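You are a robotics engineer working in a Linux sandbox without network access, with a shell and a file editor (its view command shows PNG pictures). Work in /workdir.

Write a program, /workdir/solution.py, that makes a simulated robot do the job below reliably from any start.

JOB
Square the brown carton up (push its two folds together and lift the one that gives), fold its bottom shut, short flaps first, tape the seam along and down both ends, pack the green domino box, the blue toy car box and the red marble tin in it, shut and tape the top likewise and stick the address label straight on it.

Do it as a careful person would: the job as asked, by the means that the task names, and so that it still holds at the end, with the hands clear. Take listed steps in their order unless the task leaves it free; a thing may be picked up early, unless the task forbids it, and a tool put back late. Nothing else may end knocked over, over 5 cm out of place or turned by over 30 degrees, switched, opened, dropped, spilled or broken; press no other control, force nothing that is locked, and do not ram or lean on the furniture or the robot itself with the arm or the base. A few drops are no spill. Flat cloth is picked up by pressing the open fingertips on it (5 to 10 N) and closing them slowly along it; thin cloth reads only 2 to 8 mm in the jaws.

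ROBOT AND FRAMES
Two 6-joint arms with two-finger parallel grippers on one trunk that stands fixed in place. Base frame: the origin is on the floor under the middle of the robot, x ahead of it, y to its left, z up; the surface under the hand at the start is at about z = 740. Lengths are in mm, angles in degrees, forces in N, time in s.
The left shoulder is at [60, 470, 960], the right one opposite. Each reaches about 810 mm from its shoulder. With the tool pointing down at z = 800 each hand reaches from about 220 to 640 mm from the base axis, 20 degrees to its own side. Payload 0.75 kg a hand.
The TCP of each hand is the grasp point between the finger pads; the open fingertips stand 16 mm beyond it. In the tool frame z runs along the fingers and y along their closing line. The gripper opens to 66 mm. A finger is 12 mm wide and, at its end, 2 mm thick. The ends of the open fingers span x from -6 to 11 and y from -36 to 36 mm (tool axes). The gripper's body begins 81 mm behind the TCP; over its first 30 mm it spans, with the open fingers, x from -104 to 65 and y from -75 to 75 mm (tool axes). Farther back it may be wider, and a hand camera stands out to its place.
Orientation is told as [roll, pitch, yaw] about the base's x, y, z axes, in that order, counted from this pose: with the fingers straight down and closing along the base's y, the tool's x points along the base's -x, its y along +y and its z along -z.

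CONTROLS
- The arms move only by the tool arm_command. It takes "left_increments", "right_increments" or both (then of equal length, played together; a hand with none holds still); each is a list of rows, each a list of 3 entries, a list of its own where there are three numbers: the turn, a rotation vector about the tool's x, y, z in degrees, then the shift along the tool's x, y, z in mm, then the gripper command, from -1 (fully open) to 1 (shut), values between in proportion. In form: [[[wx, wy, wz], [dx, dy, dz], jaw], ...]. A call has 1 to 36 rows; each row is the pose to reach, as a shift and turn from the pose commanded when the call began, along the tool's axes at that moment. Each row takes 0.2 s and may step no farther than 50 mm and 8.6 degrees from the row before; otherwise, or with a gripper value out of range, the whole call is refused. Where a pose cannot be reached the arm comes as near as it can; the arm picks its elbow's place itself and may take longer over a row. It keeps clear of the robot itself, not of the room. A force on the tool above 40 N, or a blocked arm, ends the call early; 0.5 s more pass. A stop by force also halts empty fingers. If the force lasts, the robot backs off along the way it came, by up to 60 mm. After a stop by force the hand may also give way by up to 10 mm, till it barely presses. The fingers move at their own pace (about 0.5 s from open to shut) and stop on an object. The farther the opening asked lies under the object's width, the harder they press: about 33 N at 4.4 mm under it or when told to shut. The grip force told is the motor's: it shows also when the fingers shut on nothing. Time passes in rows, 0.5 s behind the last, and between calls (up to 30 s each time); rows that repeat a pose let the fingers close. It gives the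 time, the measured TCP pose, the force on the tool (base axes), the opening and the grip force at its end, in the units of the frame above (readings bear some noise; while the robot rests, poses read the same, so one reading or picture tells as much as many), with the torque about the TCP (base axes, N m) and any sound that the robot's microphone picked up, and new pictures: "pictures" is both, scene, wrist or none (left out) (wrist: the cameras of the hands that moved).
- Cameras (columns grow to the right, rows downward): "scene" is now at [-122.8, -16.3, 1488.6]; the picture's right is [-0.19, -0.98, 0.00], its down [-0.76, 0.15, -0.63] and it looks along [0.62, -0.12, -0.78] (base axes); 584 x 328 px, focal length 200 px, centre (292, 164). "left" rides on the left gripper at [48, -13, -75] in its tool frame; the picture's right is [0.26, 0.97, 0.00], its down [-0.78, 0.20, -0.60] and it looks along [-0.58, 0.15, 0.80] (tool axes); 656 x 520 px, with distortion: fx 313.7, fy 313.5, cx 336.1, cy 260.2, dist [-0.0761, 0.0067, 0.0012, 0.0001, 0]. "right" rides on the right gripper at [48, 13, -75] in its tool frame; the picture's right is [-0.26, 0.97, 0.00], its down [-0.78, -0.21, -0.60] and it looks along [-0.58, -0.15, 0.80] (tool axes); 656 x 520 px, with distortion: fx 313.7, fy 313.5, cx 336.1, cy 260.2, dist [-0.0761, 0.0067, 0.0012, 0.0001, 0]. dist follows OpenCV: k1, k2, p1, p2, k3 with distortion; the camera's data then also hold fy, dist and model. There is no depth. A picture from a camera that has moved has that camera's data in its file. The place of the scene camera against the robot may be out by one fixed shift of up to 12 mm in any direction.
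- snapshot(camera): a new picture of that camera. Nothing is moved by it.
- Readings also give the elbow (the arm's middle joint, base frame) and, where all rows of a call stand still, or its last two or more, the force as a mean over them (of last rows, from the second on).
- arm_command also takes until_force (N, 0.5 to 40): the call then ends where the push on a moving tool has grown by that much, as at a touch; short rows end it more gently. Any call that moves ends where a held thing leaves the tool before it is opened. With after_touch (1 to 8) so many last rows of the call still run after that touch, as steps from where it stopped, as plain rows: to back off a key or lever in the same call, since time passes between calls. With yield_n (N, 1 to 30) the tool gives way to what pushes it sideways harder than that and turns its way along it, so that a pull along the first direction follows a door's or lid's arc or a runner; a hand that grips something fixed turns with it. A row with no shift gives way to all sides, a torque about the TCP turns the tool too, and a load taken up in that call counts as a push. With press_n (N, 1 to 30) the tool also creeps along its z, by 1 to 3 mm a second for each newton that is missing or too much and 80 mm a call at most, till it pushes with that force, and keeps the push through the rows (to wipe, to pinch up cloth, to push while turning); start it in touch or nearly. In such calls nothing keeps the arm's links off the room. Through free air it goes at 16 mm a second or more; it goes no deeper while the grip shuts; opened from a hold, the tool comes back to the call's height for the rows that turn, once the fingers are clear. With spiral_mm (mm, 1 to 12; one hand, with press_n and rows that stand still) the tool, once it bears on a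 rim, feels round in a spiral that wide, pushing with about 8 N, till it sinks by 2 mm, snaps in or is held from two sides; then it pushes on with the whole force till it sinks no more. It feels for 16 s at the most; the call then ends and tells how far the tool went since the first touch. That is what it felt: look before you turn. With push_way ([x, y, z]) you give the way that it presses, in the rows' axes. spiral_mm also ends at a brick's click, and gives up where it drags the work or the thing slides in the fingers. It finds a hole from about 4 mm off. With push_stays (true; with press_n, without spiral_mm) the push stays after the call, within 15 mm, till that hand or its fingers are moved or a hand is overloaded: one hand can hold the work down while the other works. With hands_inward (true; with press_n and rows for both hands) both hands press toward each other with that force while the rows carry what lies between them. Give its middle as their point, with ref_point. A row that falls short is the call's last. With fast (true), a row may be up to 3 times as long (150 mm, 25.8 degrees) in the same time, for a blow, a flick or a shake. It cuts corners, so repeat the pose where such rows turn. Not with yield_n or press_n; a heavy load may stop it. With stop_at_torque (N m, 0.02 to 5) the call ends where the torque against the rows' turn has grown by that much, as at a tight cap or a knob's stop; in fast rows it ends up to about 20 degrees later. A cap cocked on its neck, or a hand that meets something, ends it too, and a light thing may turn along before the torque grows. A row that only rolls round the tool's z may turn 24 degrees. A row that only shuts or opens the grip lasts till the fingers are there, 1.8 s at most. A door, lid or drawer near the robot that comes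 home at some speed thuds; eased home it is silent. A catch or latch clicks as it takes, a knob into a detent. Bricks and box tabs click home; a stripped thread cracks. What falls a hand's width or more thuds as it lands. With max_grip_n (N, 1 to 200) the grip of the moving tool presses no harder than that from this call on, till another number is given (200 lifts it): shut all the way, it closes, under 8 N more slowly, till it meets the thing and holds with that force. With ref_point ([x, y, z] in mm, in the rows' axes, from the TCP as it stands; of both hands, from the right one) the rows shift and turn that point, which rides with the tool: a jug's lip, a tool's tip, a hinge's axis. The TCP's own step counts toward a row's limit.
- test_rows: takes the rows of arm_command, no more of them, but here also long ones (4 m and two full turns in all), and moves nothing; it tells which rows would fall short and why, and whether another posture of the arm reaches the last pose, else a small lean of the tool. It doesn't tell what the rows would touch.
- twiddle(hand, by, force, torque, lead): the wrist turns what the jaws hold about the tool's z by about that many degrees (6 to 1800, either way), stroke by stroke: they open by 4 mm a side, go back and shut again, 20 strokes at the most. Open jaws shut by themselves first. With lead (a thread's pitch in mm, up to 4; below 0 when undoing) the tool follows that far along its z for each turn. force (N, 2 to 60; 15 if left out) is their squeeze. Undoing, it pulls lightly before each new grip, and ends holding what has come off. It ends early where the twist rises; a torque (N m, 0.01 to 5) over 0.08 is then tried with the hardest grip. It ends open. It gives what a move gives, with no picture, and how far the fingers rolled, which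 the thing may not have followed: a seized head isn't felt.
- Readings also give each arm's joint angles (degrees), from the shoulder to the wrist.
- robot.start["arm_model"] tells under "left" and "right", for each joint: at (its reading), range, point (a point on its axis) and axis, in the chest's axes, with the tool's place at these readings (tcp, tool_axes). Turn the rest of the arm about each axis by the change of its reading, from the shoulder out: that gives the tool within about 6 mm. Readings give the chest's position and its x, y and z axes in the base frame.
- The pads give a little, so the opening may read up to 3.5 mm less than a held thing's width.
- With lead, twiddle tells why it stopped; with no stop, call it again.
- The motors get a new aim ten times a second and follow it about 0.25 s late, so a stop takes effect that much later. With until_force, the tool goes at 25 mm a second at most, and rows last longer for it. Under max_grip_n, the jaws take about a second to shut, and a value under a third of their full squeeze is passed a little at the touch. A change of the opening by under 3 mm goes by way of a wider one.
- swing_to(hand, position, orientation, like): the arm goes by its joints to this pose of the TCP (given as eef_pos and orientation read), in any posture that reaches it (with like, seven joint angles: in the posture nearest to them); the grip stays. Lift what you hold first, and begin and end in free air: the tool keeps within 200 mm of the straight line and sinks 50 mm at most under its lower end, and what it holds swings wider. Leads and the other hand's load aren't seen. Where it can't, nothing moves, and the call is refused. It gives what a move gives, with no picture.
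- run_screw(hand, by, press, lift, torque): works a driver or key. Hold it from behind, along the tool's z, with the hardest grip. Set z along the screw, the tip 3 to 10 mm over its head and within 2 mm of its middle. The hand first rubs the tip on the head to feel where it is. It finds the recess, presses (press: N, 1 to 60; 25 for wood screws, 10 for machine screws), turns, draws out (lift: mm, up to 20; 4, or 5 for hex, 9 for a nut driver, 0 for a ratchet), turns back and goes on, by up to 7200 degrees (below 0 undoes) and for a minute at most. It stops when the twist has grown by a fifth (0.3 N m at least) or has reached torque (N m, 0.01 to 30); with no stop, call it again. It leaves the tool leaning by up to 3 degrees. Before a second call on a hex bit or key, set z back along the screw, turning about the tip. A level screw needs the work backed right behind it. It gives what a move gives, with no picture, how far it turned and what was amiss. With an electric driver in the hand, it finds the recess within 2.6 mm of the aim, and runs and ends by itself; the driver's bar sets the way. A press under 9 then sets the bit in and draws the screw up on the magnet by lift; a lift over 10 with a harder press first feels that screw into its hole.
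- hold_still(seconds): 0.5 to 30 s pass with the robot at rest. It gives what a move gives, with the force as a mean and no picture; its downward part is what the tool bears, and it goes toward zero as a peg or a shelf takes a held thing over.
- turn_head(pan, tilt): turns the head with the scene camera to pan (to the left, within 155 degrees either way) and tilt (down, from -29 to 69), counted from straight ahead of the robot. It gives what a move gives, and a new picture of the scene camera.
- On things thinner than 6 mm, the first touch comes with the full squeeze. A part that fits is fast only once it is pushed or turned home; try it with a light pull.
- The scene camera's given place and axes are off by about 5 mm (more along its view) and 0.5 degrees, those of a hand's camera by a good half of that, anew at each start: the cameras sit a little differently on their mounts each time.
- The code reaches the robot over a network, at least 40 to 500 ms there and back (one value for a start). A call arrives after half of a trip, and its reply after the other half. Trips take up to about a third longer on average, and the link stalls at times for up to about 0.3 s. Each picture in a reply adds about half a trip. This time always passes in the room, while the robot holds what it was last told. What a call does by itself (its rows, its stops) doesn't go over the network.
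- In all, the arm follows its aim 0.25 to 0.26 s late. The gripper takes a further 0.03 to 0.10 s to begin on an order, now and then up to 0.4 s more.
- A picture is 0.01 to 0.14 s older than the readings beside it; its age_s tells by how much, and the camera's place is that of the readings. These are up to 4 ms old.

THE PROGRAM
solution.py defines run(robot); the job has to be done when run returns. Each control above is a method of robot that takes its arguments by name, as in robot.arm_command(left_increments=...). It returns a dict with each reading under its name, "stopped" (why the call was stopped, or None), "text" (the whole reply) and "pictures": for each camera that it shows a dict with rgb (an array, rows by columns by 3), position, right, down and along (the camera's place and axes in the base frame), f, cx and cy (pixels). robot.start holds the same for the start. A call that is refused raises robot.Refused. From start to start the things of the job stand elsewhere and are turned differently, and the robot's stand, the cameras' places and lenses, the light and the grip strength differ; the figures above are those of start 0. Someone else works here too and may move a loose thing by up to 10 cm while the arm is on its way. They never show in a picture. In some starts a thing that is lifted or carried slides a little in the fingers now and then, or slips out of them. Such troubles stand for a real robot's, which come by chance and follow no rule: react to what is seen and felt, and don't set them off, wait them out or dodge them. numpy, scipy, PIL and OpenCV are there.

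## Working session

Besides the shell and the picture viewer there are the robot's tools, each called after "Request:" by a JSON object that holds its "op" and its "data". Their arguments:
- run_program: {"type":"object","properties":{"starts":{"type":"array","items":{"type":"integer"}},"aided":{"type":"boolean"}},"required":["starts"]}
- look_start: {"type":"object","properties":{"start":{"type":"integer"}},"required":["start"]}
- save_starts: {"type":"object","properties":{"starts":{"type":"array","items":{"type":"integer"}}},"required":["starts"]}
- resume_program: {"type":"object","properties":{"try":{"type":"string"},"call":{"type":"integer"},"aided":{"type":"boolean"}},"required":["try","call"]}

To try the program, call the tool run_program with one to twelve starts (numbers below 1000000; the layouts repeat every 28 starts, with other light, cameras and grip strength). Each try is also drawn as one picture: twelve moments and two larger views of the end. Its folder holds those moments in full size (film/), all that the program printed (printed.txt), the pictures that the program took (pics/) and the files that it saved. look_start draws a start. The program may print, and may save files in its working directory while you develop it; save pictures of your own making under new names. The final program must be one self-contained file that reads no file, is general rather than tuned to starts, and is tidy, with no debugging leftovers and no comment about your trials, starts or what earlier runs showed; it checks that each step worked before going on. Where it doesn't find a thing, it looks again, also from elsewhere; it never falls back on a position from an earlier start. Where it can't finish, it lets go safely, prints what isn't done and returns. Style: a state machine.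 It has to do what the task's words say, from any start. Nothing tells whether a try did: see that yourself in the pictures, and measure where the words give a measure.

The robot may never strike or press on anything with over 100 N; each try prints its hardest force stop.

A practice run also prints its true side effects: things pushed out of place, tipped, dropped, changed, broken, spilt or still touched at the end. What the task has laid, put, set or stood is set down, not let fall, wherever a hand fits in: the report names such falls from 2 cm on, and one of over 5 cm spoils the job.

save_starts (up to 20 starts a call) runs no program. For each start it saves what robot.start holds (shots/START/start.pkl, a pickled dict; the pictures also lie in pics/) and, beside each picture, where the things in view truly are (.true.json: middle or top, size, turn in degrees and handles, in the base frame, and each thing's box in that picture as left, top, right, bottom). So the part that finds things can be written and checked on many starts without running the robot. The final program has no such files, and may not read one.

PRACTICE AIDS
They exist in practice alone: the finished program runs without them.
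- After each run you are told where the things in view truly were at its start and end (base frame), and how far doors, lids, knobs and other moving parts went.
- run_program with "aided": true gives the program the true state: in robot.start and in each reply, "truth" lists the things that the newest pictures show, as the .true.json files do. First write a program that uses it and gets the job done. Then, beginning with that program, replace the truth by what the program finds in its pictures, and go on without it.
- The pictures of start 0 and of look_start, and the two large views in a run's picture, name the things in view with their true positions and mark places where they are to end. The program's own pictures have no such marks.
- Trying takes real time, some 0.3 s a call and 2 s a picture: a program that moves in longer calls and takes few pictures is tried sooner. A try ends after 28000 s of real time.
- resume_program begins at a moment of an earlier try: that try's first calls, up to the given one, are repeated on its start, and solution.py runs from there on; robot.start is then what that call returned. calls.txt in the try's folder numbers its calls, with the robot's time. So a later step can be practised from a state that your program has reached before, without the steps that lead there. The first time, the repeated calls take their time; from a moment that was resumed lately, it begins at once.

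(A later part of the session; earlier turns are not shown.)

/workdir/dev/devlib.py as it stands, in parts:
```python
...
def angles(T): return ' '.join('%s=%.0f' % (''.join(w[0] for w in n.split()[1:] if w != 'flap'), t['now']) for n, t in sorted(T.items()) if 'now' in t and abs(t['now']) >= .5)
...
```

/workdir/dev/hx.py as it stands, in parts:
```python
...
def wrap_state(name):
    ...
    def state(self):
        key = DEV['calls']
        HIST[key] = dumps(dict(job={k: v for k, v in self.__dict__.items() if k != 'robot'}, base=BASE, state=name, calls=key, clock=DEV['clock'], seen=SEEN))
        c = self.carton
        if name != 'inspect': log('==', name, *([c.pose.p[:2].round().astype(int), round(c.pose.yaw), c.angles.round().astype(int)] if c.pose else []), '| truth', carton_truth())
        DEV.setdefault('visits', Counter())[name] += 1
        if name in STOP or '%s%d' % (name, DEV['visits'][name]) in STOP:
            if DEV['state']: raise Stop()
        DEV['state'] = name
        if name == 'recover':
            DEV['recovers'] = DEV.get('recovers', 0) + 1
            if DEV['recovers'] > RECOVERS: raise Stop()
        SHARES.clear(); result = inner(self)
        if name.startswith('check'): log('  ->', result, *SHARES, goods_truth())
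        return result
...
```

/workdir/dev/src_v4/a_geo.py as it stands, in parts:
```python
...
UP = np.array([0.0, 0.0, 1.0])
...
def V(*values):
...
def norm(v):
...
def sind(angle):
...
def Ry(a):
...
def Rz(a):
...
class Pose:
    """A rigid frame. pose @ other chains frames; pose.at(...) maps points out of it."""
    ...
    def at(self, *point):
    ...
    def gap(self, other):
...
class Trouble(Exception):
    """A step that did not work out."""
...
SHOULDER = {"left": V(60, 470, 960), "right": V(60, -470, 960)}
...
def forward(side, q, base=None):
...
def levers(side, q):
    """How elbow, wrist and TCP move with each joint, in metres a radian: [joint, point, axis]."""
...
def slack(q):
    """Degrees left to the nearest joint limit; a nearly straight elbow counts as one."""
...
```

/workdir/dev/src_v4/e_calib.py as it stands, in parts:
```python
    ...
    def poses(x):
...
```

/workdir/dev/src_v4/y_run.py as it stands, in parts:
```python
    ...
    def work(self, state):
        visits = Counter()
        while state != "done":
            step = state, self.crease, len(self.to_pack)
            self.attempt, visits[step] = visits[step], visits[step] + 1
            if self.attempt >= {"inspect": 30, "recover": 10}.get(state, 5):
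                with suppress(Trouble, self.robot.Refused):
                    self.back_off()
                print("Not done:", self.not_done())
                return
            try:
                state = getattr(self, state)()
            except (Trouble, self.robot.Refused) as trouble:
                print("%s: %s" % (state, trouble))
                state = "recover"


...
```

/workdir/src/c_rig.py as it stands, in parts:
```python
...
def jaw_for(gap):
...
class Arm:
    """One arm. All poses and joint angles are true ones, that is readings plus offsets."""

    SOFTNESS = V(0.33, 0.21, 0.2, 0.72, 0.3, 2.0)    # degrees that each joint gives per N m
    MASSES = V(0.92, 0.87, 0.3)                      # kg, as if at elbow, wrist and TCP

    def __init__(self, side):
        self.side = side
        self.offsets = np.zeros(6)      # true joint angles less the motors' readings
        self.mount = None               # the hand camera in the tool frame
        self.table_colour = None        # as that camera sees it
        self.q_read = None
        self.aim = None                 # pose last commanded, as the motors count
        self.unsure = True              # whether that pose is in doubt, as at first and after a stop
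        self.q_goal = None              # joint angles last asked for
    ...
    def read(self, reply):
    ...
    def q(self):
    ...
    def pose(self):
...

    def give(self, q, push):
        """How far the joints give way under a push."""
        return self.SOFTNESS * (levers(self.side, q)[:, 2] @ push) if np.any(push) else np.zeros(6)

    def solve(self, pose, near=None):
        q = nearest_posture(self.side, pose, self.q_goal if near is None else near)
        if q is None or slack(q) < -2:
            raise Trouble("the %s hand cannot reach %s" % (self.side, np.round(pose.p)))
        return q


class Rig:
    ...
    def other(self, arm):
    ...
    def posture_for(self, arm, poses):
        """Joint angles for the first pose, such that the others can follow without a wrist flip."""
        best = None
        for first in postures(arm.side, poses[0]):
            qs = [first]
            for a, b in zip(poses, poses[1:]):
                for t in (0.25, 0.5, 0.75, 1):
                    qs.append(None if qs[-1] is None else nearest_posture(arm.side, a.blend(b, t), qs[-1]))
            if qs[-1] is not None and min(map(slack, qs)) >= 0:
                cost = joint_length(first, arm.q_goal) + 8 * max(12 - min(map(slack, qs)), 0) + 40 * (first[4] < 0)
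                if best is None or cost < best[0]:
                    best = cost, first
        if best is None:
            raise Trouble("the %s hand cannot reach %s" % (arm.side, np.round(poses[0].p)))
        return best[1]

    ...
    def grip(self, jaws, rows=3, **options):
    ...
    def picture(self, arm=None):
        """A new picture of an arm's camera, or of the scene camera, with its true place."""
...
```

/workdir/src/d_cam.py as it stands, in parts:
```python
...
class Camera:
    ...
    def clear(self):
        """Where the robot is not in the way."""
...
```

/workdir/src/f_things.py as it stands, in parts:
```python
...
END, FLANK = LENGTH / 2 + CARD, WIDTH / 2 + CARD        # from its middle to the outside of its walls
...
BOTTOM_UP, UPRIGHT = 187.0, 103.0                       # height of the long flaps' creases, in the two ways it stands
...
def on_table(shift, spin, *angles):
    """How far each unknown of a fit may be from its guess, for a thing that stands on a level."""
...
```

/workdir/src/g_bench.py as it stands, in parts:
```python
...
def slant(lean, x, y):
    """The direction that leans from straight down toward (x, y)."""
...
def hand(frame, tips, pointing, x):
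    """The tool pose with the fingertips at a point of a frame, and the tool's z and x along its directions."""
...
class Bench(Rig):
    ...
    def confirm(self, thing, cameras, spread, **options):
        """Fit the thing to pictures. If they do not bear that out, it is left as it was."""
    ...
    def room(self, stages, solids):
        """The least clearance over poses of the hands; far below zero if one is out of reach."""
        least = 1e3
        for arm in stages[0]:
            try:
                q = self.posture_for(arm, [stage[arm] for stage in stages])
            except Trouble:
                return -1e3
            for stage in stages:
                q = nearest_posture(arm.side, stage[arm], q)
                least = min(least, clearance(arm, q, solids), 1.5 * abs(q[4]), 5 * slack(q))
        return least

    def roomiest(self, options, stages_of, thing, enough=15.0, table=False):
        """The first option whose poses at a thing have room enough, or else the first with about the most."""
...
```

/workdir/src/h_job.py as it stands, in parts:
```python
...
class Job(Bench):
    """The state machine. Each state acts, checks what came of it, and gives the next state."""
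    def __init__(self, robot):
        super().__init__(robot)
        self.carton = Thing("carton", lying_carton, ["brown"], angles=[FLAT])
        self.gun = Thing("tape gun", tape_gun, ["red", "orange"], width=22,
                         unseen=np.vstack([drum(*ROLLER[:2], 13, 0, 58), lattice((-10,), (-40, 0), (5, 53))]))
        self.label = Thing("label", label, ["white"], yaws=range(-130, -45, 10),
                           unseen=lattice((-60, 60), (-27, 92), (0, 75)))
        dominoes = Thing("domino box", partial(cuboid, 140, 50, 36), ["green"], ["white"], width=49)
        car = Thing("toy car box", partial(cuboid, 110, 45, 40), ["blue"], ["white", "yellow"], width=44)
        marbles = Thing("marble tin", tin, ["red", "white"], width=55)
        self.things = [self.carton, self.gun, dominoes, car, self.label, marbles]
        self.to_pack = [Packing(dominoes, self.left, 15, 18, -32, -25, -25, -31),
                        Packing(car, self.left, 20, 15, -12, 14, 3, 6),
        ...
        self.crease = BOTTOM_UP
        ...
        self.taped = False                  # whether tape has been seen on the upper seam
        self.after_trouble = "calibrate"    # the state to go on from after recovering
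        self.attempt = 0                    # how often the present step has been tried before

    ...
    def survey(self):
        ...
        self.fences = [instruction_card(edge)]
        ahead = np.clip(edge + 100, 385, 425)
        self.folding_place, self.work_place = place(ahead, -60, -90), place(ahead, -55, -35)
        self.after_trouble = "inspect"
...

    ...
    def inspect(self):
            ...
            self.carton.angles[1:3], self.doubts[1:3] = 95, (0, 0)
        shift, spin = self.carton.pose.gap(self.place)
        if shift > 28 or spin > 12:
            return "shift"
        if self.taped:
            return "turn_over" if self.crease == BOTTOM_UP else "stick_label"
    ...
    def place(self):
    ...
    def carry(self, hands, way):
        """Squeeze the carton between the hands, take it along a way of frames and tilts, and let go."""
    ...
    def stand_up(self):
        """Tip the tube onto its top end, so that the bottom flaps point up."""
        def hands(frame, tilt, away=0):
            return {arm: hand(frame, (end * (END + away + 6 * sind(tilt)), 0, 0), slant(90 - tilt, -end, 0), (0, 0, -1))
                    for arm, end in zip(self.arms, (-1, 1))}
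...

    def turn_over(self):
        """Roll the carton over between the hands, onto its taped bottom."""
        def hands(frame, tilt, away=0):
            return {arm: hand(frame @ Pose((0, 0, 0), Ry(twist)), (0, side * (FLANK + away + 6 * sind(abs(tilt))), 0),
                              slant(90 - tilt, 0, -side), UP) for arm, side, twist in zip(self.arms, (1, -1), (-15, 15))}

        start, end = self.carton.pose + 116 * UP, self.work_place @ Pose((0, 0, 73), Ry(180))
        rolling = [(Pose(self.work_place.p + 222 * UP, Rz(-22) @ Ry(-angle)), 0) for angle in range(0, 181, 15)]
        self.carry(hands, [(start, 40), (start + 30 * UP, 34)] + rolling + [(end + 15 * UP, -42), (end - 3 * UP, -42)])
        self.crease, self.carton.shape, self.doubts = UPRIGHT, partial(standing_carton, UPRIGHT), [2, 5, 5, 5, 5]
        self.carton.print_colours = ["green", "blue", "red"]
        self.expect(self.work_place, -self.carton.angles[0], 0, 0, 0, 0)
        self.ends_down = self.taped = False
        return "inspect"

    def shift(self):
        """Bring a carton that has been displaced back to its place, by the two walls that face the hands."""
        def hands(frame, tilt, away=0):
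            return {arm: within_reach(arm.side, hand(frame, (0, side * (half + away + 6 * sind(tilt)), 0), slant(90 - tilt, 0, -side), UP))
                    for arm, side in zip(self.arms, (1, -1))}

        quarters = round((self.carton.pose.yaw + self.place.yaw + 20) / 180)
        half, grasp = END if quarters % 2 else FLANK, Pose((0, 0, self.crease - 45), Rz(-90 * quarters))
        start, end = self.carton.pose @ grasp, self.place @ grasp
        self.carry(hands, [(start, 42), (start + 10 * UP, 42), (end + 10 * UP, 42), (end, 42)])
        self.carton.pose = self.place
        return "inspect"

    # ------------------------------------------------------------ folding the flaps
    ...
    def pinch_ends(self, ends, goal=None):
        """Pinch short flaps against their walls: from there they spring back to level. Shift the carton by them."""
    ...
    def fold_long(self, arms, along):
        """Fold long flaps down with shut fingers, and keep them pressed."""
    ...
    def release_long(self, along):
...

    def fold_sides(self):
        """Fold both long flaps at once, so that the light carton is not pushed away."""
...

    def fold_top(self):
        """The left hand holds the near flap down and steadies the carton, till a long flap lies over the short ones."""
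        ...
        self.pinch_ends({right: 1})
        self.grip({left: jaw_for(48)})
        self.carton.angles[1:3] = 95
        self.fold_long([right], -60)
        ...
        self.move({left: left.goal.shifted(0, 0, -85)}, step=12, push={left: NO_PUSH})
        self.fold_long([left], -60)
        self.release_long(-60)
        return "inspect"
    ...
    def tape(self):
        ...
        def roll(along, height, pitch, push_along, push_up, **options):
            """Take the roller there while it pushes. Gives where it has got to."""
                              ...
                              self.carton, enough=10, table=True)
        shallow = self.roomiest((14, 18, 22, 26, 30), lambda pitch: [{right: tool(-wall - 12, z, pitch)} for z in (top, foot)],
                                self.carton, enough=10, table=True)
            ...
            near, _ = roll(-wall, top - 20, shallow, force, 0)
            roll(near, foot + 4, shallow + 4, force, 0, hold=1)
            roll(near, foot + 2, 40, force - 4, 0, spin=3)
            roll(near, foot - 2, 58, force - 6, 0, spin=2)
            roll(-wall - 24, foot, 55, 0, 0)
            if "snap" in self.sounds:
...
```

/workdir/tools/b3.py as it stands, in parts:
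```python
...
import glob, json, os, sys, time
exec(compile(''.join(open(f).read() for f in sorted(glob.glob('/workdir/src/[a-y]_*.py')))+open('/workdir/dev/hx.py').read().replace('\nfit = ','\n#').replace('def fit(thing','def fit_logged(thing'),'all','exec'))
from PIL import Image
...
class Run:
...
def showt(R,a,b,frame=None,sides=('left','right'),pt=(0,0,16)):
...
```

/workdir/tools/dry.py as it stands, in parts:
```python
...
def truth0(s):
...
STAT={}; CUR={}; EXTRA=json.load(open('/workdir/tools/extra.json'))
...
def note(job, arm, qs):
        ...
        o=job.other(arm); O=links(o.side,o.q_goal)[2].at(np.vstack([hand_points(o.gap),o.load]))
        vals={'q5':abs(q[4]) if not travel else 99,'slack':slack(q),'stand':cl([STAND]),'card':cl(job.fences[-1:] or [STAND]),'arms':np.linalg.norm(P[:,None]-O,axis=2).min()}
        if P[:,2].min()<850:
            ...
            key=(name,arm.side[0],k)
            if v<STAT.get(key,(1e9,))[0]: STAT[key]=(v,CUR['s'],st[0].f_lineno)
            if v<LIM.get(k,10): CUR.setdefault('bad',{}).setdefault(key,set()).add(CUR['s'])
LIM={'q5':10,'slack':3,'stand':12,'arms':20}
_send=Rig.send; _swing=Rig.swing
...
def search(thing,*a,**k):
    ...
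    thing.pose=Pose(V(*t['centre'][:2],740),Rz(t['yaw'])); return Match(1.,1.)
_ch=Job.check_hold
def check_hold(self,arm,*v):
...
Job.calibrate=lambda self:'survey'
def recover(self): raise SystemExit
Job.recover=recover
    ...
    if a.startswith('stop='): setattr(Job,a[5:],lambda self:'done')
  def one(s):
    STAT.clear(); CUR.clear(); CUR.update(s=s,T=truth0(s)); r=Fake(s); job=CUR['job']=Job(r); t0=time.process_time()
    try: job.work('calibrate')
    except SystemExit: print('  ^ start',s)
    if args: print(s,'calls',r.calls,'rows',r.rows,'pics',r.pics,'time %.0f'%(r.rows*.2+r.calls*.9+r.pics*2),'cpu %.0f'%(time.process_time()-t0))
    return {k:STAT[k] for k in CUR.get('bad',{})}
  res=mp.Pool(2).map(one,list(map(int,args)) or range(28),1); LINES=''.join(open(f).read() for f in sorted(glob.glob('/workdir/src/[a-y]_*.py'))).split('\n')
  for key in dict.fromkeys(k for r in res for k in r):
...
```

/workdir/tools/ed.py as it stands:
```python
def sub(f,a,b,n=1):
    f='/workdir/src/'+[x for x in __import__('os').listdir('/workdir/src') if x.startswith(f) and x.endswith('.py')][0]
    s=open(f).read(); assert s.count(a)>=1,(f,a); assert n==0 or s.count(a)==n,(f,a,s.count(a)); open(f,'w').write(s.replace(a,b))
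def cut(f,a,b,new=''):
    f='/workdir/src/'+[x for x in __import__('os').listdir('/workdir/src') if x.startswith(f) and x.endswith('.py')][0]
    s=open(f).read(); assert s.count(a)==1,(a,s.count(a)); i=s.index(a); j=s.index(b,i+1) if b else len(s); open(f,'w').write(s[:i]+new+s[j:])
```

```bash
cd /workdir && grep -n "def pinch_ends" -A52 src/h_job.py; grep -n "LIMITS\|FOREARM\b" src/a_geo.py | head -5; cat > /tmp/a.py <<'E'
exec(open('/workdir/tools/b3.py').read())
R=Run('081/25'); showt(R,348,360)
R=Run('081/3'); showt(R,397,420)
E
python3 /tmp/a.py | sed 's/bb=90 //; s/fb=90 //; s/lb=90 //; s/rb=90 //' | cut -c1-190
```

```text
327:    def pinch_ends(self, ends, goal=None):
328-        """Pinch short flaps against their walls: from there they spring back to level. Shift the carton by them."""
329-        def hands(frame, along, rise):
330-            return {arm: self.over_end(frame, end * along, rise) for arm, end in ends.items()}
331-
332-        start = self.carton.pose
333-        self.move(hands(start, END - 6, -30), jaws={arm: [jaw_for(14)] for arm in ends}, step=4, hold=2)
334-        if max(arm.gap for arm in ends) > 28:
335-            raise Trouble("a short flap does not go right in")
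336-        if goal:
337-            self.move([hands(start.blend(goal, t), END - 6, -30) for t in np.linspace(0, 1, 13)[1:]])
338-            self.carton.pose = goal
339-        self.move(hands(self.carton.pose, END - 12, -30), jaws={arm: [jaw_for(40)] for arm in ends}, hold=1)
340-        self.move([{arm: within_reach(arm.side, pose) for arm, pose in hands(self.carton.pose, along, rise).items()}
341-                   for along, rise in ((END - 12, 30), (END + 35, 70))], step=10)
342-        self.ends_down = True
343-
344-    def behind_long_flap(self, arm, along, angle, away=0):
345-        side, (lean, half, x) = SIDE[arm.side], (28, 8, (0, -1, 0)) if arm is self.left else (35, 2, (-1, 0, 0))
346-        flap = self.carton.pose @ Pose((along, side * (FLANK - CARD / 2), self.crease), Rx(side * angle))
347-        tips = flap.at(0, side * (CARD / 2 + away + half * max(cosd(angle + lean), 0)), np.interp(angle, (45, 90), (56, 50)))
348-        return within_reach(arm.side, hand(self.carton.pose, self.carton.pose.local(tips), slant(lean, 0, -side), x))
349-
350-    def fold_long(self, arms, along):
351-        """Fold long flaps down with shut fingers, and keep them pressed."""
352-        flaps = {arm: 4 if arm is self.left else 3 for arm in arms}
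353-        starts = {arm: min(self.carton.angles[flap], 45) for arm, flap in flaps.items()}
354-        outside = [{arm: within_reach(arm.side, self.behind_long_flap(arm, along, start, 25 + start / 2) + rise * max(40 - start, 0))
355-                    for arm, start in starts.items()} for rise in (UP, 0 * UP)]
356-        arcs = [{arm: self.behind_long_flap(arm, along, start + t * (92 - start)) for arm, start in starts.items()}
357-                for t in np.linspace(0, 1, 11)]
358-        self.approach(outside + arcs, SHUT)
359-        self.doubts[3:] = 25, 25
360-        self.move(outside[1:] + arcs, step=10)
361-        self.press({arm: -14 * UP for arm in arms})
362-        self.carton.angles[list(flaps.values())] = 90
363-        if max(self.carton.pose.local(arm.tips)[2] for arm in arms) > self.crease + 16:
364-            raise Trouble("a long flap does not go down")
365-
366-    def release_long(self, along):
367-        arcs = [{arm: self.behind_long_flap(arm, along, angle, away) for arm in self.arms}
368-                for angle, away in ((85, 4), (60, 4), (35, 6), (30, 50))]
369-        self.move(arcs[0], push={arm: NO_PUSH for arm in self.arms})
370-        self.move(arcs[1:], step=12)
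371-        self.carton.angles[3:] = 44
372-
373-    def fold_bottom_ends(self):
374-        ends = {self.left: -1, self.right: 1}
375-        arcs = [{arm: self.behind_short_flap(end, angle) for arm, end in ends.items()} for angle in range(0, 127, 9)]
376-        self.approach([{arm: self.behind_short_flap(end, 0, 20) for arm, end in ends.items()}] + arcs, OPEN)
377-        self.carton.angles[1:3] = 40
378-        self.move(arcs, step=10)
379-        self.pinch_ends(ends, self.work_place)
143:UPPER_ARM, ELBOW_KINK, FOREARM, HAND = 305.94, 11.31, 300.0, 199.8
154:    wrist = elbow + FOREARM * forearm[:, 2]
176:    if not 60 < d < UPPER_ARM + FOREARM - 0.3:
179:    q2 = lean - ELBOW_KINK - np.degrees(np.arccos((UPPER_ARM**2 + d * d - FOREARM**2) / (2 * UPPER_ARM * d)))
180:    q3 = lean - q2 + np.degrees(np.arccos((FOREARM**2 + d * d - UPPER_ARM**2) / (2 * FOREARM * d)))
348 1694 move>r |-76 67 98 d 1 2 0 F 0 0 6 |113 23 78 d -1 3 6 F -1 0 5 | [ 364 -136 792] 143 90 bt=-1 lt=122 lw=88 rt=103
349 1695 pinch_ |-76 68 96 d 1 3 -2 F 0 0 6 |117 23 75 d -1 3 6 F -4 -11 7 g15 | [ 365 -137 792] 143 90 bt=-1 lt=155 lw=88 rt=105
350 1695 pinch_ |-76 68 96 d 1 3 -2 F -1 1 5 |108 22 72 d -4 2 3 F 3 11 -1 g41 | [ 365 -137 792] 143 90 bt=-1 lt=133 lw=88 rt=105
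351 1695 pinch_ |-77 68 96 d 0 3 -2 F -1 1 5 |159 19 167 d 1 -1 -2 F -5 -12 -2 g40 | [ 365 -137 792] 143 90 bt=-1 lt=82 lw=88 rt=106
352 1696 grip>r |-76 67 96 d 0 2 -2 F 1 1 5 g48 |159 19 167 d 1 -1 -2 F -5 -11 -1 g40 | [ 365 -137 792] 143 90 bt=-1 lt=82 lw=88 rt=106
353 1698 fold_l |-77 68 94 d 0 3 -4 F 0 0 5 g48 |44 -131 228 d 1 0 0 F -1 -5 0 | [ 365 -137 792] 143 90 bt=-1 lt=82 lw=88 rt=109
354 1698 fold_l |-78 68 93 d -1 3 -5 F 1 0 5 g48 |-60 -116 198 d 0 -1 -1 F 0 -3 -4 | [ 365 -137 792] 143 90 bt=-1 lt=82 lw=88 rt=110
355 1698 fold_l |-78 68 93 d -1 3 -5 F 1 0 5 g48 |-60 -116 198 d 0 -1 -1 F 0 -3 -4 | [ 365 -137 792] 143 90 bt=-1 lt=82 lw=88 rt=110
356 1698 fold_l |-74 82 93 d 3 17 -5 F 1 7 7 g49 |-61 -28 117 d -1 8 14 F -1 4 11 | [ 379 -119 792] 146 90 bt=-1 ft=72 lt=88 lw=91 rt=109
357 1698 fold_l |-76 75 93 d 1 10 -5 F 0 3 5 g48 |-61 -36 104 d -1 1 1 F -1 8 16 | [ 377 -124 792] 147 90 bt=-1 ft=90 lt=90 lw=91 rt=109
358 1699 grip>r |-77 72 92 d -1 7 -6 F 0 1 3 |-61 -36 104 d -1 1 1 F -3 8 17 | [ 376 -124 792] 147 90 bt=-1 ft=90 lt=90 lw=91 rt=112
359 1700 move>r |-143 67 149 d 0 2 -2 F 5 -2 -3 |-61 -35 105 d -1 1 2 F -1 7 18 | [ 376 -124 792] 147 90 bt=-1 ft=90 lt=90 lw=91 rt=90
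360 1701 fold_l |-67 137 182 d -1 0 -1 F -10 0 -1 |-61 -36 104 d -1 1 1 F -2 6 17 | [ 376 -124 792] 147 90 bt=-1 ft=90 lt=90 lw=91 rt=90
397 1691 approa |-150 65 150 d 1 0 -1 F -1 0 -1 |194 21 153 d 1 1 4 F -1 -4 -2 | [ 365 -128 792] 144 90 bt=0 ft=0 lw=88 rb=90
398 1693 move>r |-76 67 111 d 2 2 3 F -6 2 7 |112 18 107 d 7 -2 6 F 3 0 6 | [ 366 -132 792] 144 90 bt=0 ft=0 lt=85 lw=88 rt=84
399 1694 move>r |-75 69 96 d 1 4 -2 F 1 0 6 |112 21 77 d -1 1 6 F -1 -3 5 | [ 366 -132 792] 144 90 bt=0 ft=0 lt=120 lw=88 rt=104
400 1695 pinch_ |-75 68 96 d 2 3 -2 F 1 0 2 |115 23 74 d -2 3 5 F 0 3 4 g18 | [ 365 -131 792] 144 90 bt=0 ft=0 lt=152 lw=88 rt=104
401 1695 pinch_ |-75 68 97 d 2 3 -1 F 1 -1 2 |116 23 74 d 1 0 0 F 1 -1 -2 g13 | [ 365 -131 792] 144 90 bt=0 ft=0 lt=158 lw=88 rt=103
402 1695 pinch_ |-75 69 97 d 2 4 -1 F 2 -2 1 |117 19 70 d -1 -1 1 F 0 2 6 g13 | [ 364 -131 792] 144 90 bt=0 ft=0 lt=163 lw=88 rt=103
403 1695 pinch_ |-75 69 97 d 2 4 -1 F 1 -1 2 |110 20 72 d -2 0 3 F 2 9 0 g41 | [ 364 -131 792] 144 90 bt=0 ft=0 lt=134 lw=88 rt=103
404 1695 pinch_ |-75 69 97 d 2 4 -1 F 1 -1 3 |159 20 169 d 1 0 0 F -5 -10 0 g40 | [ 364 -131 792] 144 90 bt=0 ft=0 lt=91 lw=88 rt=102
405 1696 grip>r |-74 70 97 d 2 5 -1 F 1 0 3 g48 |159 20 169 d 1 0 0 F -5 -9 -1 g40 | [ 364 -131 792] 144 90 bt=0 ft=0 lt=91 lw=88 rt=102
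406 1698 fold_l |-74 70 98 d 2 5 0 F 1 -1 2 g48 |43 -129 227 d 0 1 0 F -2 -4 -1 | [ 364 -131 792] 144 90 bt=0 ft=0 lt=91 lw=88 rt=101
407 1698 fold_l |-74 69 99 d 2 4 1 F 1 -1 2 g48 |-60 -114 199 d 0 1 0 F -1 4 1 | [ 364 -131 792] 144 90 bt=0 ft=0 lt=91 lw=88 rt=101
408 1698 fold_l |-74 69 99 d 2 4 1 F 1 -1 2 g48 |-60 -114 199 d 0 1 0 F -1 4 1 | [ 364 -131 792] 144 90 bt=0 ft=0 lt=91 lw=88 rt=101
409 1698 fold_l |-73 72 99 d 3 7 1 F 1 1 2 g48 |-59 -31 114 d 1 6 11 F -2 4 10 | [ 368 -121 792] 143 90 bt=0 ft=78 lt=91 lw=88 rt=100
410 1698 fold_l |-73 72 99 d 3 7 1 F 1 1 3 g48 |-60 -36 103 d 0 1 0 F -2 10 14 | [ 368 -122 792] 143 90 bt=0 ft=90 lt=91 lw=88 rt=100
411 1699 grip>r |-74 71 98 d 3 6 0 F 0 1 2 |-60 -36 103 d 0 1 0 F -1 9 16 | [ 368 -122 792] 143 90 bt=0 ft=90 lt=91 lw=88 rt=100
412 1700 move>r |-139 67 163 d 5 2 13 F 7 -3 -2 |-60 -36 103 d 0 0 0 F -1 8 17 | [ 368 -122 792] 143 90 bt=0 ft=90 lt=91 lw=88 rt=90
413 1701 fold_l |-61 132 197 d 3 2 11 F -11 0 -2 |-60 -36 103 d 0 0 0 F -1 6 15 | [ 368 -122 792] 143 90 bt=0 ft=90 lt=91 lw=88 rt=90
414 1701 fold_l |-57 120 208 d 3 3 11 F -13 -1 -2 |-59 -37 103 d 1 0 0 F -2 6 14 | [ 368 -122 792] 143 90 bt=0 ft=90 lt=91 lw=88 rt=90
415 1701 fold_l |-58 118 200 d 2 1 3 F 3 0 3 |-59 -37 103 d 1 0 0 F -2 7 14 | [ 368 -122 792] 143 90 bt=0 ft=90 lt=91 lw=88 rt=90
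416 1701 fold_l |-64 117 191 d -4 -1 -6 F -6 0 -3 |-59 -37 103 d 1 0 0 F 0 6 16 | [ 368 -122 792] 143 90 bt=0 ft=90 lt=91 lw=88 rt=90
417 1701 fold_l |-57 119 202 d 3 1 5 F 4 0 0 |-59 -37 103 d 1 0 0 F -2 6 15 | [ 368 -122 792] 143 90 bt=0 ft=90 lt=91 lw=88 rt=90
418 1701 fold_l |-57 119 202 d 3 1 5 F 4 0 0 |-59 -37 103 d 1 0 0 F -2 6 15 | [ 368 -122 792] 143 90 bt=0 ft=90 lt=91 lw=88 rt=90
419 1701 fold_l |-55 40 112 d 5 3 9 F 4 3 8 |-59 -37 104 d 1 0 1 F -2 7 15 | [ 367 -122 792] 143 90 bt=82 ft=90 lt=91 lw=88 rt=90
420 1701 fold_l |-56 40 105 d 4 3 2 F 4 0 15 |-59 -37 104 d 1 0 1 F -2 8 13 | [ 368 -122 792] 143 90 bt=90 ft=90 lt=91 lw=88 rt=90
```

```bash
cd /workdir && tools/tp 081/25 | tail -26; sed -n 143,150p src/a_geo.py;  grep -n "def slack" -A22 src/a_geo.py
```

```text
198 1797 roll -145 0 10 66 | -153 -9 -11 | -151 -18 -12 68 | F 5 -8 -7 g21.9 rip, rip, rip
199 1800 roll -147 0 0 14 | -148 0 -5 | -147 -8 -8 16 | F 11 -10 -4 g21.9
200 1802 roll -135 0 -3 14 | -123 0 -27 | -135 -11 -51 23 | F -23 18 -11 g23.6 rip
201 1803 roll -135 0 -20 14 | -123 1 -32 | -134 -9 -54 24 | F -9 4 -3 g23.5
202 1804 roll -123 0 -41 18 | -116 1 -50 | -134 -12 -76 31 | F -15 8 -7 g24.2
203 1805 roll -123 0 -43 40 | -110 0 -48 | -137 -12 -66 51 | F -7 7 -5 g24.2
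204 1806 roll -123 0 -47 58 | -121 2 -46 | -153 -10 -54 71 | F -8 8 -2 g24.2
205 1807 roll -159 0 -45 55 | -162 -2 -48 | -187 -10 -57 65 | F 7 -8 -5 g23.6
206 1800 roll -147 0 0 14 | -148 -1 -5 | -161 -9 -28 24 | F 12 -9 -4 g23.6
207 1802 roll -135 0 -3 14 | -122 0 -34 | -135 -8 -59 24 | F -27 20 -12 g24.1
208 1803 roll -135 0 -20 14 | -121 2 -37 | -134 -7 -64 26 | F -11 5 -3 g24.2
209 1804 roll -121 0 -41 18 | -115 1 -51 | -134 -8 -77 32 | F -18 9 -6 g24.2
210 1805 roll -121 0 -43 40 | -109 2 -46 | -137 -7 -65 52 | F -10 8 -4 g24.2
211 1806 roll -121 0 -47 58 | -118 4 -44 | -150 -6 -52 71 | F -10 8 -1 g24.1
212 1807 roll -159 0 -45 55 | -162 -2 -49 | -185 -5 -58 65 | F 6 -8 -6 g23.7
213 1800 roll -147 0 0 14 | -148 -2 -5 | -160 -4 -29 24 | F 12 -11 -4 g23.6
214 1801 sett -147 0 0 14 | -149 1 2 | -159 -2 -22 23 | F 5 -4 -5 g23.6
215 1802 roll -135 0 -3 14 | -122 1 -26 | -134 -2 -53 24 | F -26 18 -9 g24.0 rip
216 1803 roll -135 0 -20 14 | -121 1 -33 | -133 -1 -60 26 | F -10 0 -3 g24.2
217 1804 roll -121 0 -41 18 | -112 1 -51 | -134 0 -80 33 | F -18 8 -6 g25.1
218 1805 roll -121 0 -43 40 | -108 3 -45 | -136 3 -64 53 | F -12 10 -4 g25.0 snap
219 1806 roll -121 0 -47 58 | -115 5 -42 | -149 4 -51 72 | F -11 8 0 g24.8
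220 1807 roll -159 0 -45 55 | -162 -2 -48 | -187 3 -58 65 | F 7 -9 -5 g23.7
221 1810 move -169 0 60 55 | -171 -1 57 | -196 4 46 65 | F 8 -10 -9 g23.7
222 1811 pres -169 0 60 55 | -171 -1 56 | -196 4 46 65 | F 9 -9 -10 g23.7
223 1812 move -169 0 60 55 | -171 -1 56 | -198 5 46 65 | F 7 -8 -8 g23.7
UPPER_ARM, ELBOW_KINK, FOREARM, HAND = 305.94, 11.31, 300.0, 199.8
JOINT_LOW = V(-175, -104, 2, -175, -105, -175)
JOINT_HIGH = V(175, 70, 178, 175, 126, 175)


def links(side, q, base=None):
    """Elbow, wrist centre and tool pose at the given joint angles, with the arm on its true base or another."""
    s, base = -SIDE[side], base or BASE[side]
212:def slack(q):
213-    """Degrees left to the nearest joint limit; a nearly straight elbow counts as one."""
214-    return float(min(np.min(q - JOINT_LOW), np.min(JOINT_HIGH - q), q[2] - 22))
```

```bash
cd /workdir && python3 - <<'E'
exec(open('tools/ed.py').read())
sub('c_','''    def give(self, q, push):''','''    def reserve(self, q):
        """What the shoulder has to spare for lifting the arm and its load, in N m."""
        reach = norm((forward(self.side, q).at(self.hold.p) - SHOULDER[self.side])[:2]) / 1000 if self.held else 0
        return self.STRENGTH + 9.81 * levers(self.side, q)[1, :, 2] @ self.MASSES - self.push[2] * reach

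    def give(self, q, push):''')
sub('c_','''    MASSES = V(0.92, 0.87, 0.3)                      # kg, as if at elbow, wrist and TCP
''','''    MASSES = V(0.92, 0.87, 0.3)                      # kg, as if at elbow, wrist and TCP
    STRENGTH = 11.2                                  # N m that the shoulder lifts against its friction
''')
sub('g_',"1.5 * abs(q[4]), 5 * slack(q))","1.5 * abs(q[4]), 5 * slack(q), 35 * arm.reserve(q))")
sub('h_',"place(ahead, -55, -35)","place(ahead, -75, -40)")
sub('h_',"if shift > 28 or spin > 12:","if shift > 25 or spin > 7:")
sub('h_',"self.pinch_ends(ends, self.work_place)","self.pinch_ends(ends, self.work_place @ Pose((0, 0, 0), Rz(7)))")
sub('h_','''Shift the carton by them."""
        def hands(frame, along''','''Shift the carton by them; it lags in turning."""
        def hands(frame, along''')
sub('h_',"(14, 18, 22, 26, 30)","(20, 24, 28, 32)")
sub('h_','''            roll(near, foot + 2, 40, force - 4, 0, spin=3)
            roll(near, foot - 2, 58, force - 6, 0, spin=2)
''','''            roll(near, foot - 3, 40, force, 0, spin=3)
            roll(near, foot - 10, 56, force - 1, 0, spin=2)
''')
sub('h_','''            roll(near, foot + 4, shallow + 4, force, 0, hold=1)''','''            roll(near, foot + 6, shallow + 2, force, 0, hold=1)''')
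cut('h_','''    def shift(self):''','''        self.carton.pose = self.place
''','''    def shift(self):
        """Bring a carton that has been displaced back to its place, by the two walls that the hands reach best."""
        def hands(half, twists, frame, tilt, away=0):
            middle = frame @ Pose((0, 0, self.crease - 45), Rz(90 * (half == END)))
            return {arm: hand(middle @ Pose((0, 0, 0), Ry(twist)), (0, side * (half + away + 6 * sind(tilt)), 0),
                              slant(90 - tilt, 0, -side), UP) for arm, side, twist in zip(self.arms, (1, -1), twists)}

        start, end = self.carton.pose, self.place
        tilt, *grasp = self.roomiest(product((42, 50, 30), (FLANK, END), product((0, 25, -25), repeat=2)),
                                     lambda way: [hands(*way[1:], frame, way[0], away) for frame, away in ((start, 20), (start, 0), (end, 0))],
                                     self.carton, table=True)
        self.carry(partial(hands, *grasp), [(frame, tilt) for frame in (start, start + 10 * UP, end + 10 * UP, end)])
''')
cut('h_','''    def fold_sides(self):''','''    def fold_top(self):''','''    def fold_second(self, arm, along):
        """Fold a long flap while the other hand keeps its own one pressed, and so steadies the carton."""
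        self.confirm(self.carton, [self.picture()], on_table(15, 6, *0 * self.carton.angles))
        self.fold_long([arm], along)

    def fold_sides(self):
        """Fold both long flaps at once, so that the light carton is not pushed away, unless one is half down already."""
        half_down = [arm for arm, angle in zip((self.right, self.left), self.carton.angles[3:]) if angle > 28]
        self.fold_long(half_down or self.arms, -30)
        if half_down:
            self.fold_second(self.other(half_down[0]), -30)
        self.release_long(-30)
        return "inspect"

''')
sub('h_','''        self.grip({left: jaw_for(48)})
''','''        self.grip({left: jaw_for(48)}, push={left: self.carton.pose.R @ V(0, -5, -5)})
''')
sub('h_',"        self.fold_long([left], -60)\n","        self.fold_second(left, -60)\n")
E
head -22 src/a_geo.py; grep -n "Rz(-22)" src/h_job.py
```

```text
import re
from collections import Counter, namedtuple
from contextlib import suppress
from functools import cached_property, partial

import numpy as np
import cv2
from scipy.linalg import block_diag
from scipy.sparse import coo_matrix
from scipy.sparse.csgraph import connected_components, shortest_path
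from scipy.spatial import ConvexHull
from scipy.spatial.transform import Rotation

# ---------------------------------------------------------------- geometry

TABLE = 740.0
UP = np.array([0.0, 0.0, 1.0])
TOOL_DOWN = np.diag([-1.0, 1.0, -1.0])


def V(*values):
    return np.array(values, float)
294:        rolling = [(Pose(self.work_place.p + 222 * UP, Rz(-22) @ Ry(-angle)), 0) for angle in range(0, 181, 15)]
```

```bash
cd /workdir && sed -i 's/^from functools import cached_property, partial/from functools import cached_property, partial\nfrom itertools import product/' src/a_geo.py && sed -i "s/vals={'q5':/vals={'res':35*arm.reserve(q) if name[:4]!='tape' or travel else 35*(arm.reserve(q)+(arm.push[2]-3.5*bool(arm.held))*norm((tool.at(arm.hold.p if arm.held else 0*UP)-SHOULDER[arm.side])[:2])\/1000*bool(arm.held)),'q5':/" tools/dry.py && sed -i 's/^_ch=Job.check_hold/_lc=Job.look_at_carton\ndef look_at_carton(self):\n    if abs(self.carton.pose.yaw-self.work_place.yaw-7)<.1: self.carton.pose=self.work_place\n    _lc(self)\nJob.look_at_carton=look_at_carton\n_ch=Job.check_hold/' tools/dry.py && (timeout 578 python3 tools/dry.py | cut -c1-160)
```

```text
turn_over: the left hand cannot reach [507.  29. 886.]
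  ^ start 3
turn_over: the left hand cannot reach [507.  29. 886.]
  ^ start 15
fetch_gun r card 5@22 8@0 10@19 (3) | self.pick_up(right, self.gun, [grasp(42), grasp(36)], 44, GU
tape r arms 17@4 17@6 17@14 17@0 17@2 17@5 (28) | roll(-60, height, 78, -3, -10)
tape l arms 17@4 17@6 17@14 17@0 17@2 17@5 (28) | roll(-60, height, 78, -3, -10)
turn_over r stand 10@0 10@2 10@5 10@7 10@8 10@9 (14) | self.carry(hands, [(start, 40), (start + 30 * UP, 34)] + rol
pack^3 l slack 2@0 (1) | self.travel(arm, lowered(215), lowered(150), lowered(0))
fetch_gun^ r card 3@22 7@0 8@5 8@13 (4) | self.pick_up(right, self.gun, [grasp(42), grasp(36)], 44, GU
tape^ r arms 17@26 17@27 17@0 17@2 17@5 17@7 (20) | roll(-60, height, 78, -3, -10)
tape^ l arms 17@26 17@27 17@0 17@2 17@5 17@7 (20) | roll(-60, height, 78, -3, -10)
tape^ r q5 10@0 10@2 10@5 10@7 10@8 10@9 (14) | roll(-60, height, 78, -3, -10)
tape^ r card 7@22 9@0 (2) | self.put_back(right)
turn_over l slack 2@4 2@6 2@14 (3) | self.carry(hands, [(start, 40), (start + 30 * UP, 34)] + rol
pack^3 l label 0@6 1@26 2@4 3@27 4@25 (5) | self.pick_up(arm, thing, grasps, 66, 1.5, range(0, 180, 20) 
loosen l domino box 1@20 5@6 8@17 (3) | hands = self.lift_fold(FLAT, 40, (7, 9.5, 5, 13, 7)[self.att
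square l domino box 1@20 3@27 8@6 (3) | hands = self.lift_fold(start, 88, 20, 20)
square l slack 2@14 2@16 2@26 3@6 (4) | hands = self.lift_fold(start, 88, 20, 20)
fetch_gun r stand 11@8 (1) | self.pick_up(right, self.gun, [grasp(42), grasp(36)], 44, GU
tape r stand 12@8 (1) | self.put_back(right)
turn_over l label 0@8 1@24 (2) | self.carry(hands, [(start, 40), (start + 30 * UP, 34)] + rol
loosen r marble tin 8@13 (1) | hands = self.lift_fold(FLAT, 40, (7, 9.5, 5, 13, 7)[self.att
square r marble tin 10@13 (1) | hands = self.lift_fold(start, 88, 20, 20)
pack^2 l label 2@17 (1) | self.pick_up(arm, thing, grasps, 66, 1.5, range(0, 180, 20) 
loosen l label 8@19 (1) | hands = self.lift_fold(FLAT, 40, (7, 9.5, 5, 13, 7)[self.att
square l label 8@19 (1) | hands = self.lift_fold(start, 88, 20, 20)
square l q5 10@22 (1) | hands = self.lift_fold(start, 88, 20, 20)
tape r card 9@22 (1) | self.put_back(right)
pack^2 l slack 1@24 (1) | self.pick_up(arm, thing, grasps, 66, 1.5, range(0, 180, 20) 
pack^2 l stand 3@24 (1) | self.pick_up(arm, thing, grasps, 66, 1.5, range(0, 180, 20) 
```

```bash
cd /workdir && python3 - <<'E'
exec(open('tools/ed.py').read())
sub('h_',"ahead = np.clip(edge + 100, 385, 425)","ahead = np.clip(edge + 95, 388, 412)")
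sub('h_',"place(ahead, -75, -40)","place(ahead, -70, -40)")
sub('h_',"zip(self.arms, (1, -1), (-15, 15))","zip(self.arms, (1, -1), (-22, 15))")
s=open('tools/dry.py').read()
s=s.replace("    _lc(self)\n","""    if CUR.get('pert') and self.carton.shape is not lying_carton and not CUR.pop('shifted',0):
        d=CUR['pert']; self.carton.pose=place(*(self.place.p[:2]+d[:2]),self.place.yaw+d[2])
    _lc(self)
_sh=Job.shift
def shift(self):
    CUR['shifted']=1; return _sh(self)
Job.shift=shift
""")
s=s.replace("""  def one(s):
    STAT.clear(); CUR.clear(); CUR.update(s=s,T=truth0(s))""","""  PERTS=eval(os.environ.get('PERT','[None]'))
  def one(a):
    k,s=divmod(a,100)
    STAT.clear(); CUR.clear(); CUR.update(s=s,id=a,pert=PERTS[k],T=truth0(s))""").replace("print('  ^ start',s)","print('  ^ start',s,PERTS[k])").replace("if args: print(s,","if args and not PERTS[0]: print(s,")
s=s.replace("list(map(int,args)) or range(28),1)","[100*k+s for s in list(map(int,args)) or range(28) for k in range(len(PERTS))],1)").replace("STAT[key]=(v,CUR['s']","STAT[key]=(v,CUR['id']")
s=s.replace("LIM={'q5':10,'slack':3,'stand':12,'arms':20}","LIM={'q5':8,'slack':1,'stand':8,'arms':15,'res':5}").replace("LIM.get(k,10)","LIM.get(k,6)")
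open('tools/dry.py','w').write(s)
E
PERT="[(16,-16,6),(16,-16,-6),(-16,16,-6),(-16,-16,6),(16,16,6),(-16,-16,-6)]" timeout 578 python3 tools/dry.py 3 0 | cut -c1-160
```

```text
turn_over: the right hand cannot reach [ 278. -148.  886.]
  ^ start 0 (-16, 16, -6)
tape r res -8@203 -8@200 -2@403 5@3 (4) | roll(-wall - 12, top, shallow, 0, 0, step=12, spin=6)
tape^ r res -5@403 1@3 (2) | roll(wall + 14, foot + 5, steep, 0, 0, step=20)
turn_over l slack 1@503 (1) | self.carry(hands, [(start, 40), (start + 30 * UP, 34)] + rol
tape^ r card 5@0 5@400 (2) | roll(wall + 14, foot + 5, steep, 0, 0, step=20)
```

```bash
cd /workdir && grep -n "class Trouble" -A3 src/*.py && python3 - <<'E'
exec(open('tools/ed.py').read())
import re
s=open('src/a_geo.py').read(); m=re.search(r'class Trouble\(Exception\):\n.*\n',s)
open('src/a_geo.py','w').write(s[:m.end()]+'''

class OutOfReach(Trouble):
    def __init__(self, side, pose):
        super().__init__("the %s hand cannot reach %s" % (side, np.round(pose.p)))
'''+s[m.end():])
sub('c_','''raise Trouble("the %s hand cannot reach %s" % (self.side, np.round(pose.p)))''','raise OutOfReach(self.side, pose)')
sub('c_','''raise Trouble("the %s hand cannot reach %s" % (arm.side, np.round(poses[0].p)))''','raise OutOfReach(arm.side, poses[0])')
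sub('g_','''            except Trouble:
                return -1e3''','''            except OutOfReach:
                return -1e3''')
sub('h_','''        shift, spin = self.carton.pose.gap(self.place)
        if shift > 25 or spin > 7:
            return "shift"
''','''        out_of_reach, self.trouble = isinstance(self.trouble, OutOfReach), None
        if max(np.divide(self.carton.pose.gap(self.place), (24, 6))) > (0.4 if out_of_reach else 1):
            return "shift"
''')
sub('h_','''        self.after_trouble = "calibrate"    #''','''        self.trouble = None                 # what last went wrong
        self.after_trouble = "calibrate"    #''')
sub('y_','''                state = "recover"
''','''                state, self.trouble = "recover", trouble
''')
sub('h_',"(20, 24, 28, 32)","(20, 24, 28, 32, 36)")
cut('h_','''        def hands(frame, tilt, away=0):
            return {arm: hand(frame @ Pose((0, 0, 0), Ry(twist)), (0, side * (FLANK''','''        self.crease, self.carton.shape, self.doubts = UPRIGHT''','''        start, end = self.carton.pose + 116 * UP, self.work_place @ Pose((0, 0, 73), Ry(180))
        rolling = [(Pose(self.work_place.p + 222 * UP, Rz(-22) @ Ry(-angle)), 0) for angle in range(0, 181, 15)]
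        way = [(start, 40), (start + 30 * UP, 34)] + rolling + [(end + 15 * UP, -42), (end - 3 * UP, -42)]
        twists = self.roomiest(product((-18, -30, -6), (15, 28, 2)), lambda twists: [self.on_walls(FLANK, twists, *stop) for stop in way],
                               self.carton, enough=12, table=True)
        self.carry(partial(self.on_walls, FLANK, twists), way)
''')
cut('h_','''        def hands(half, twists, frame, tilt, away=0):''','''        self.carton.pose = self.place
''','''        def way(half, tilt):
            start, end = (pose @ Pose((0, 0, self.crease - 45), Rz(90 * (half == END))) for pose in (self.carton.pose, self.place))
            return [(frame, tilt) for frame in (start, start + 10 * UP, end + 10 * UP, end)]

        def stages(option):
            tilt, half, twists = option
            return [self.on_walls(half, twists, *stop, away) for stop, away in zip(way(half, tilt), (20, 0, 0, 20))]

        options = product((42, 50, 30), (FLANK, END), product((0, 25, -25), repeat=2))
        tilt, half, twists = self.roomiest(options, stages, self.carton, table=True)
        self.carry(partial(self.on_walls, half, twists), way(half, tilt))
''')
sub('h_','''    def turn_over(self):''','''    def on_walls(self, half, twists, frame, tilt, away=0):
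        """Both hands on the walls that lie across a frame's y axis, each tilted up and twisted about that axis."""
        return {arm: hand(frame @ Pose((0, 0, 0), Ry(twist)), (0, side * (half + away + 6 * sind(abs(tilt))), 0),
                          slant(90 - tilt, 0, -side), UP) for arm, side, twist in zip(self.arms, (1, -1), twists)}

    def turn_over(self):''')
s=open('dev/hx.py').read().replace("if k != 'robot'}","if k not in ('robot', 'trouble')}"); open('dev/hx.py','w').write(s)
E
sed -i 's/^def recover(self): raise SystemExit/def recover(self):\n    if not os.environ.get("PERT") or self.attempt>1: raise SystemExit\n    return "inspect"/' tools/dry.py
PERT="[(-16,16,-5.5),(-60,-70,-15),(70,60,20),(-70,70,-25),(60,-80,10),(0,0,0)]" timeout 578 python3 tools/dry.py 3 0 | cut -c1-160
```

```text
src/a_geo.py:135:class Trouble(Exception):
src/a_geo.py-136-    """A step that did not work out."""
src/a_geo.py-137-
src/a_geo.py-138-
shift: the left hand cannot reach [532. -32. 911.]
shift: the left hand cannot reach [532. -32. 911.]
shift: the left hand cannot reach [532. -32. 911.]
  ^ start 3 (60, -80, 10)
tape r res 1@3 1@0 (2) | roll(-wall - 12, top, shallow, 0, 0, step=12, spin=6)
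tape^ r res -1@3 -1@0 (2) | roll(-wall - 12, top, shallow, 0, 0, step=12, spin=6)
shift^ l stand -32@100 -24@300 -19@103 -14@303 (4) | 
shift^ l q5 6@300 6@103 6@303 (3) | 
shift^ l label 1@200 2@203 4@400 (3) | 
turn_over r stand 2@0 (1) | self.carry(partial(self.on_walls, FLANK, twists), way)
shift^ r marble tin 0@400 (1) | 
```

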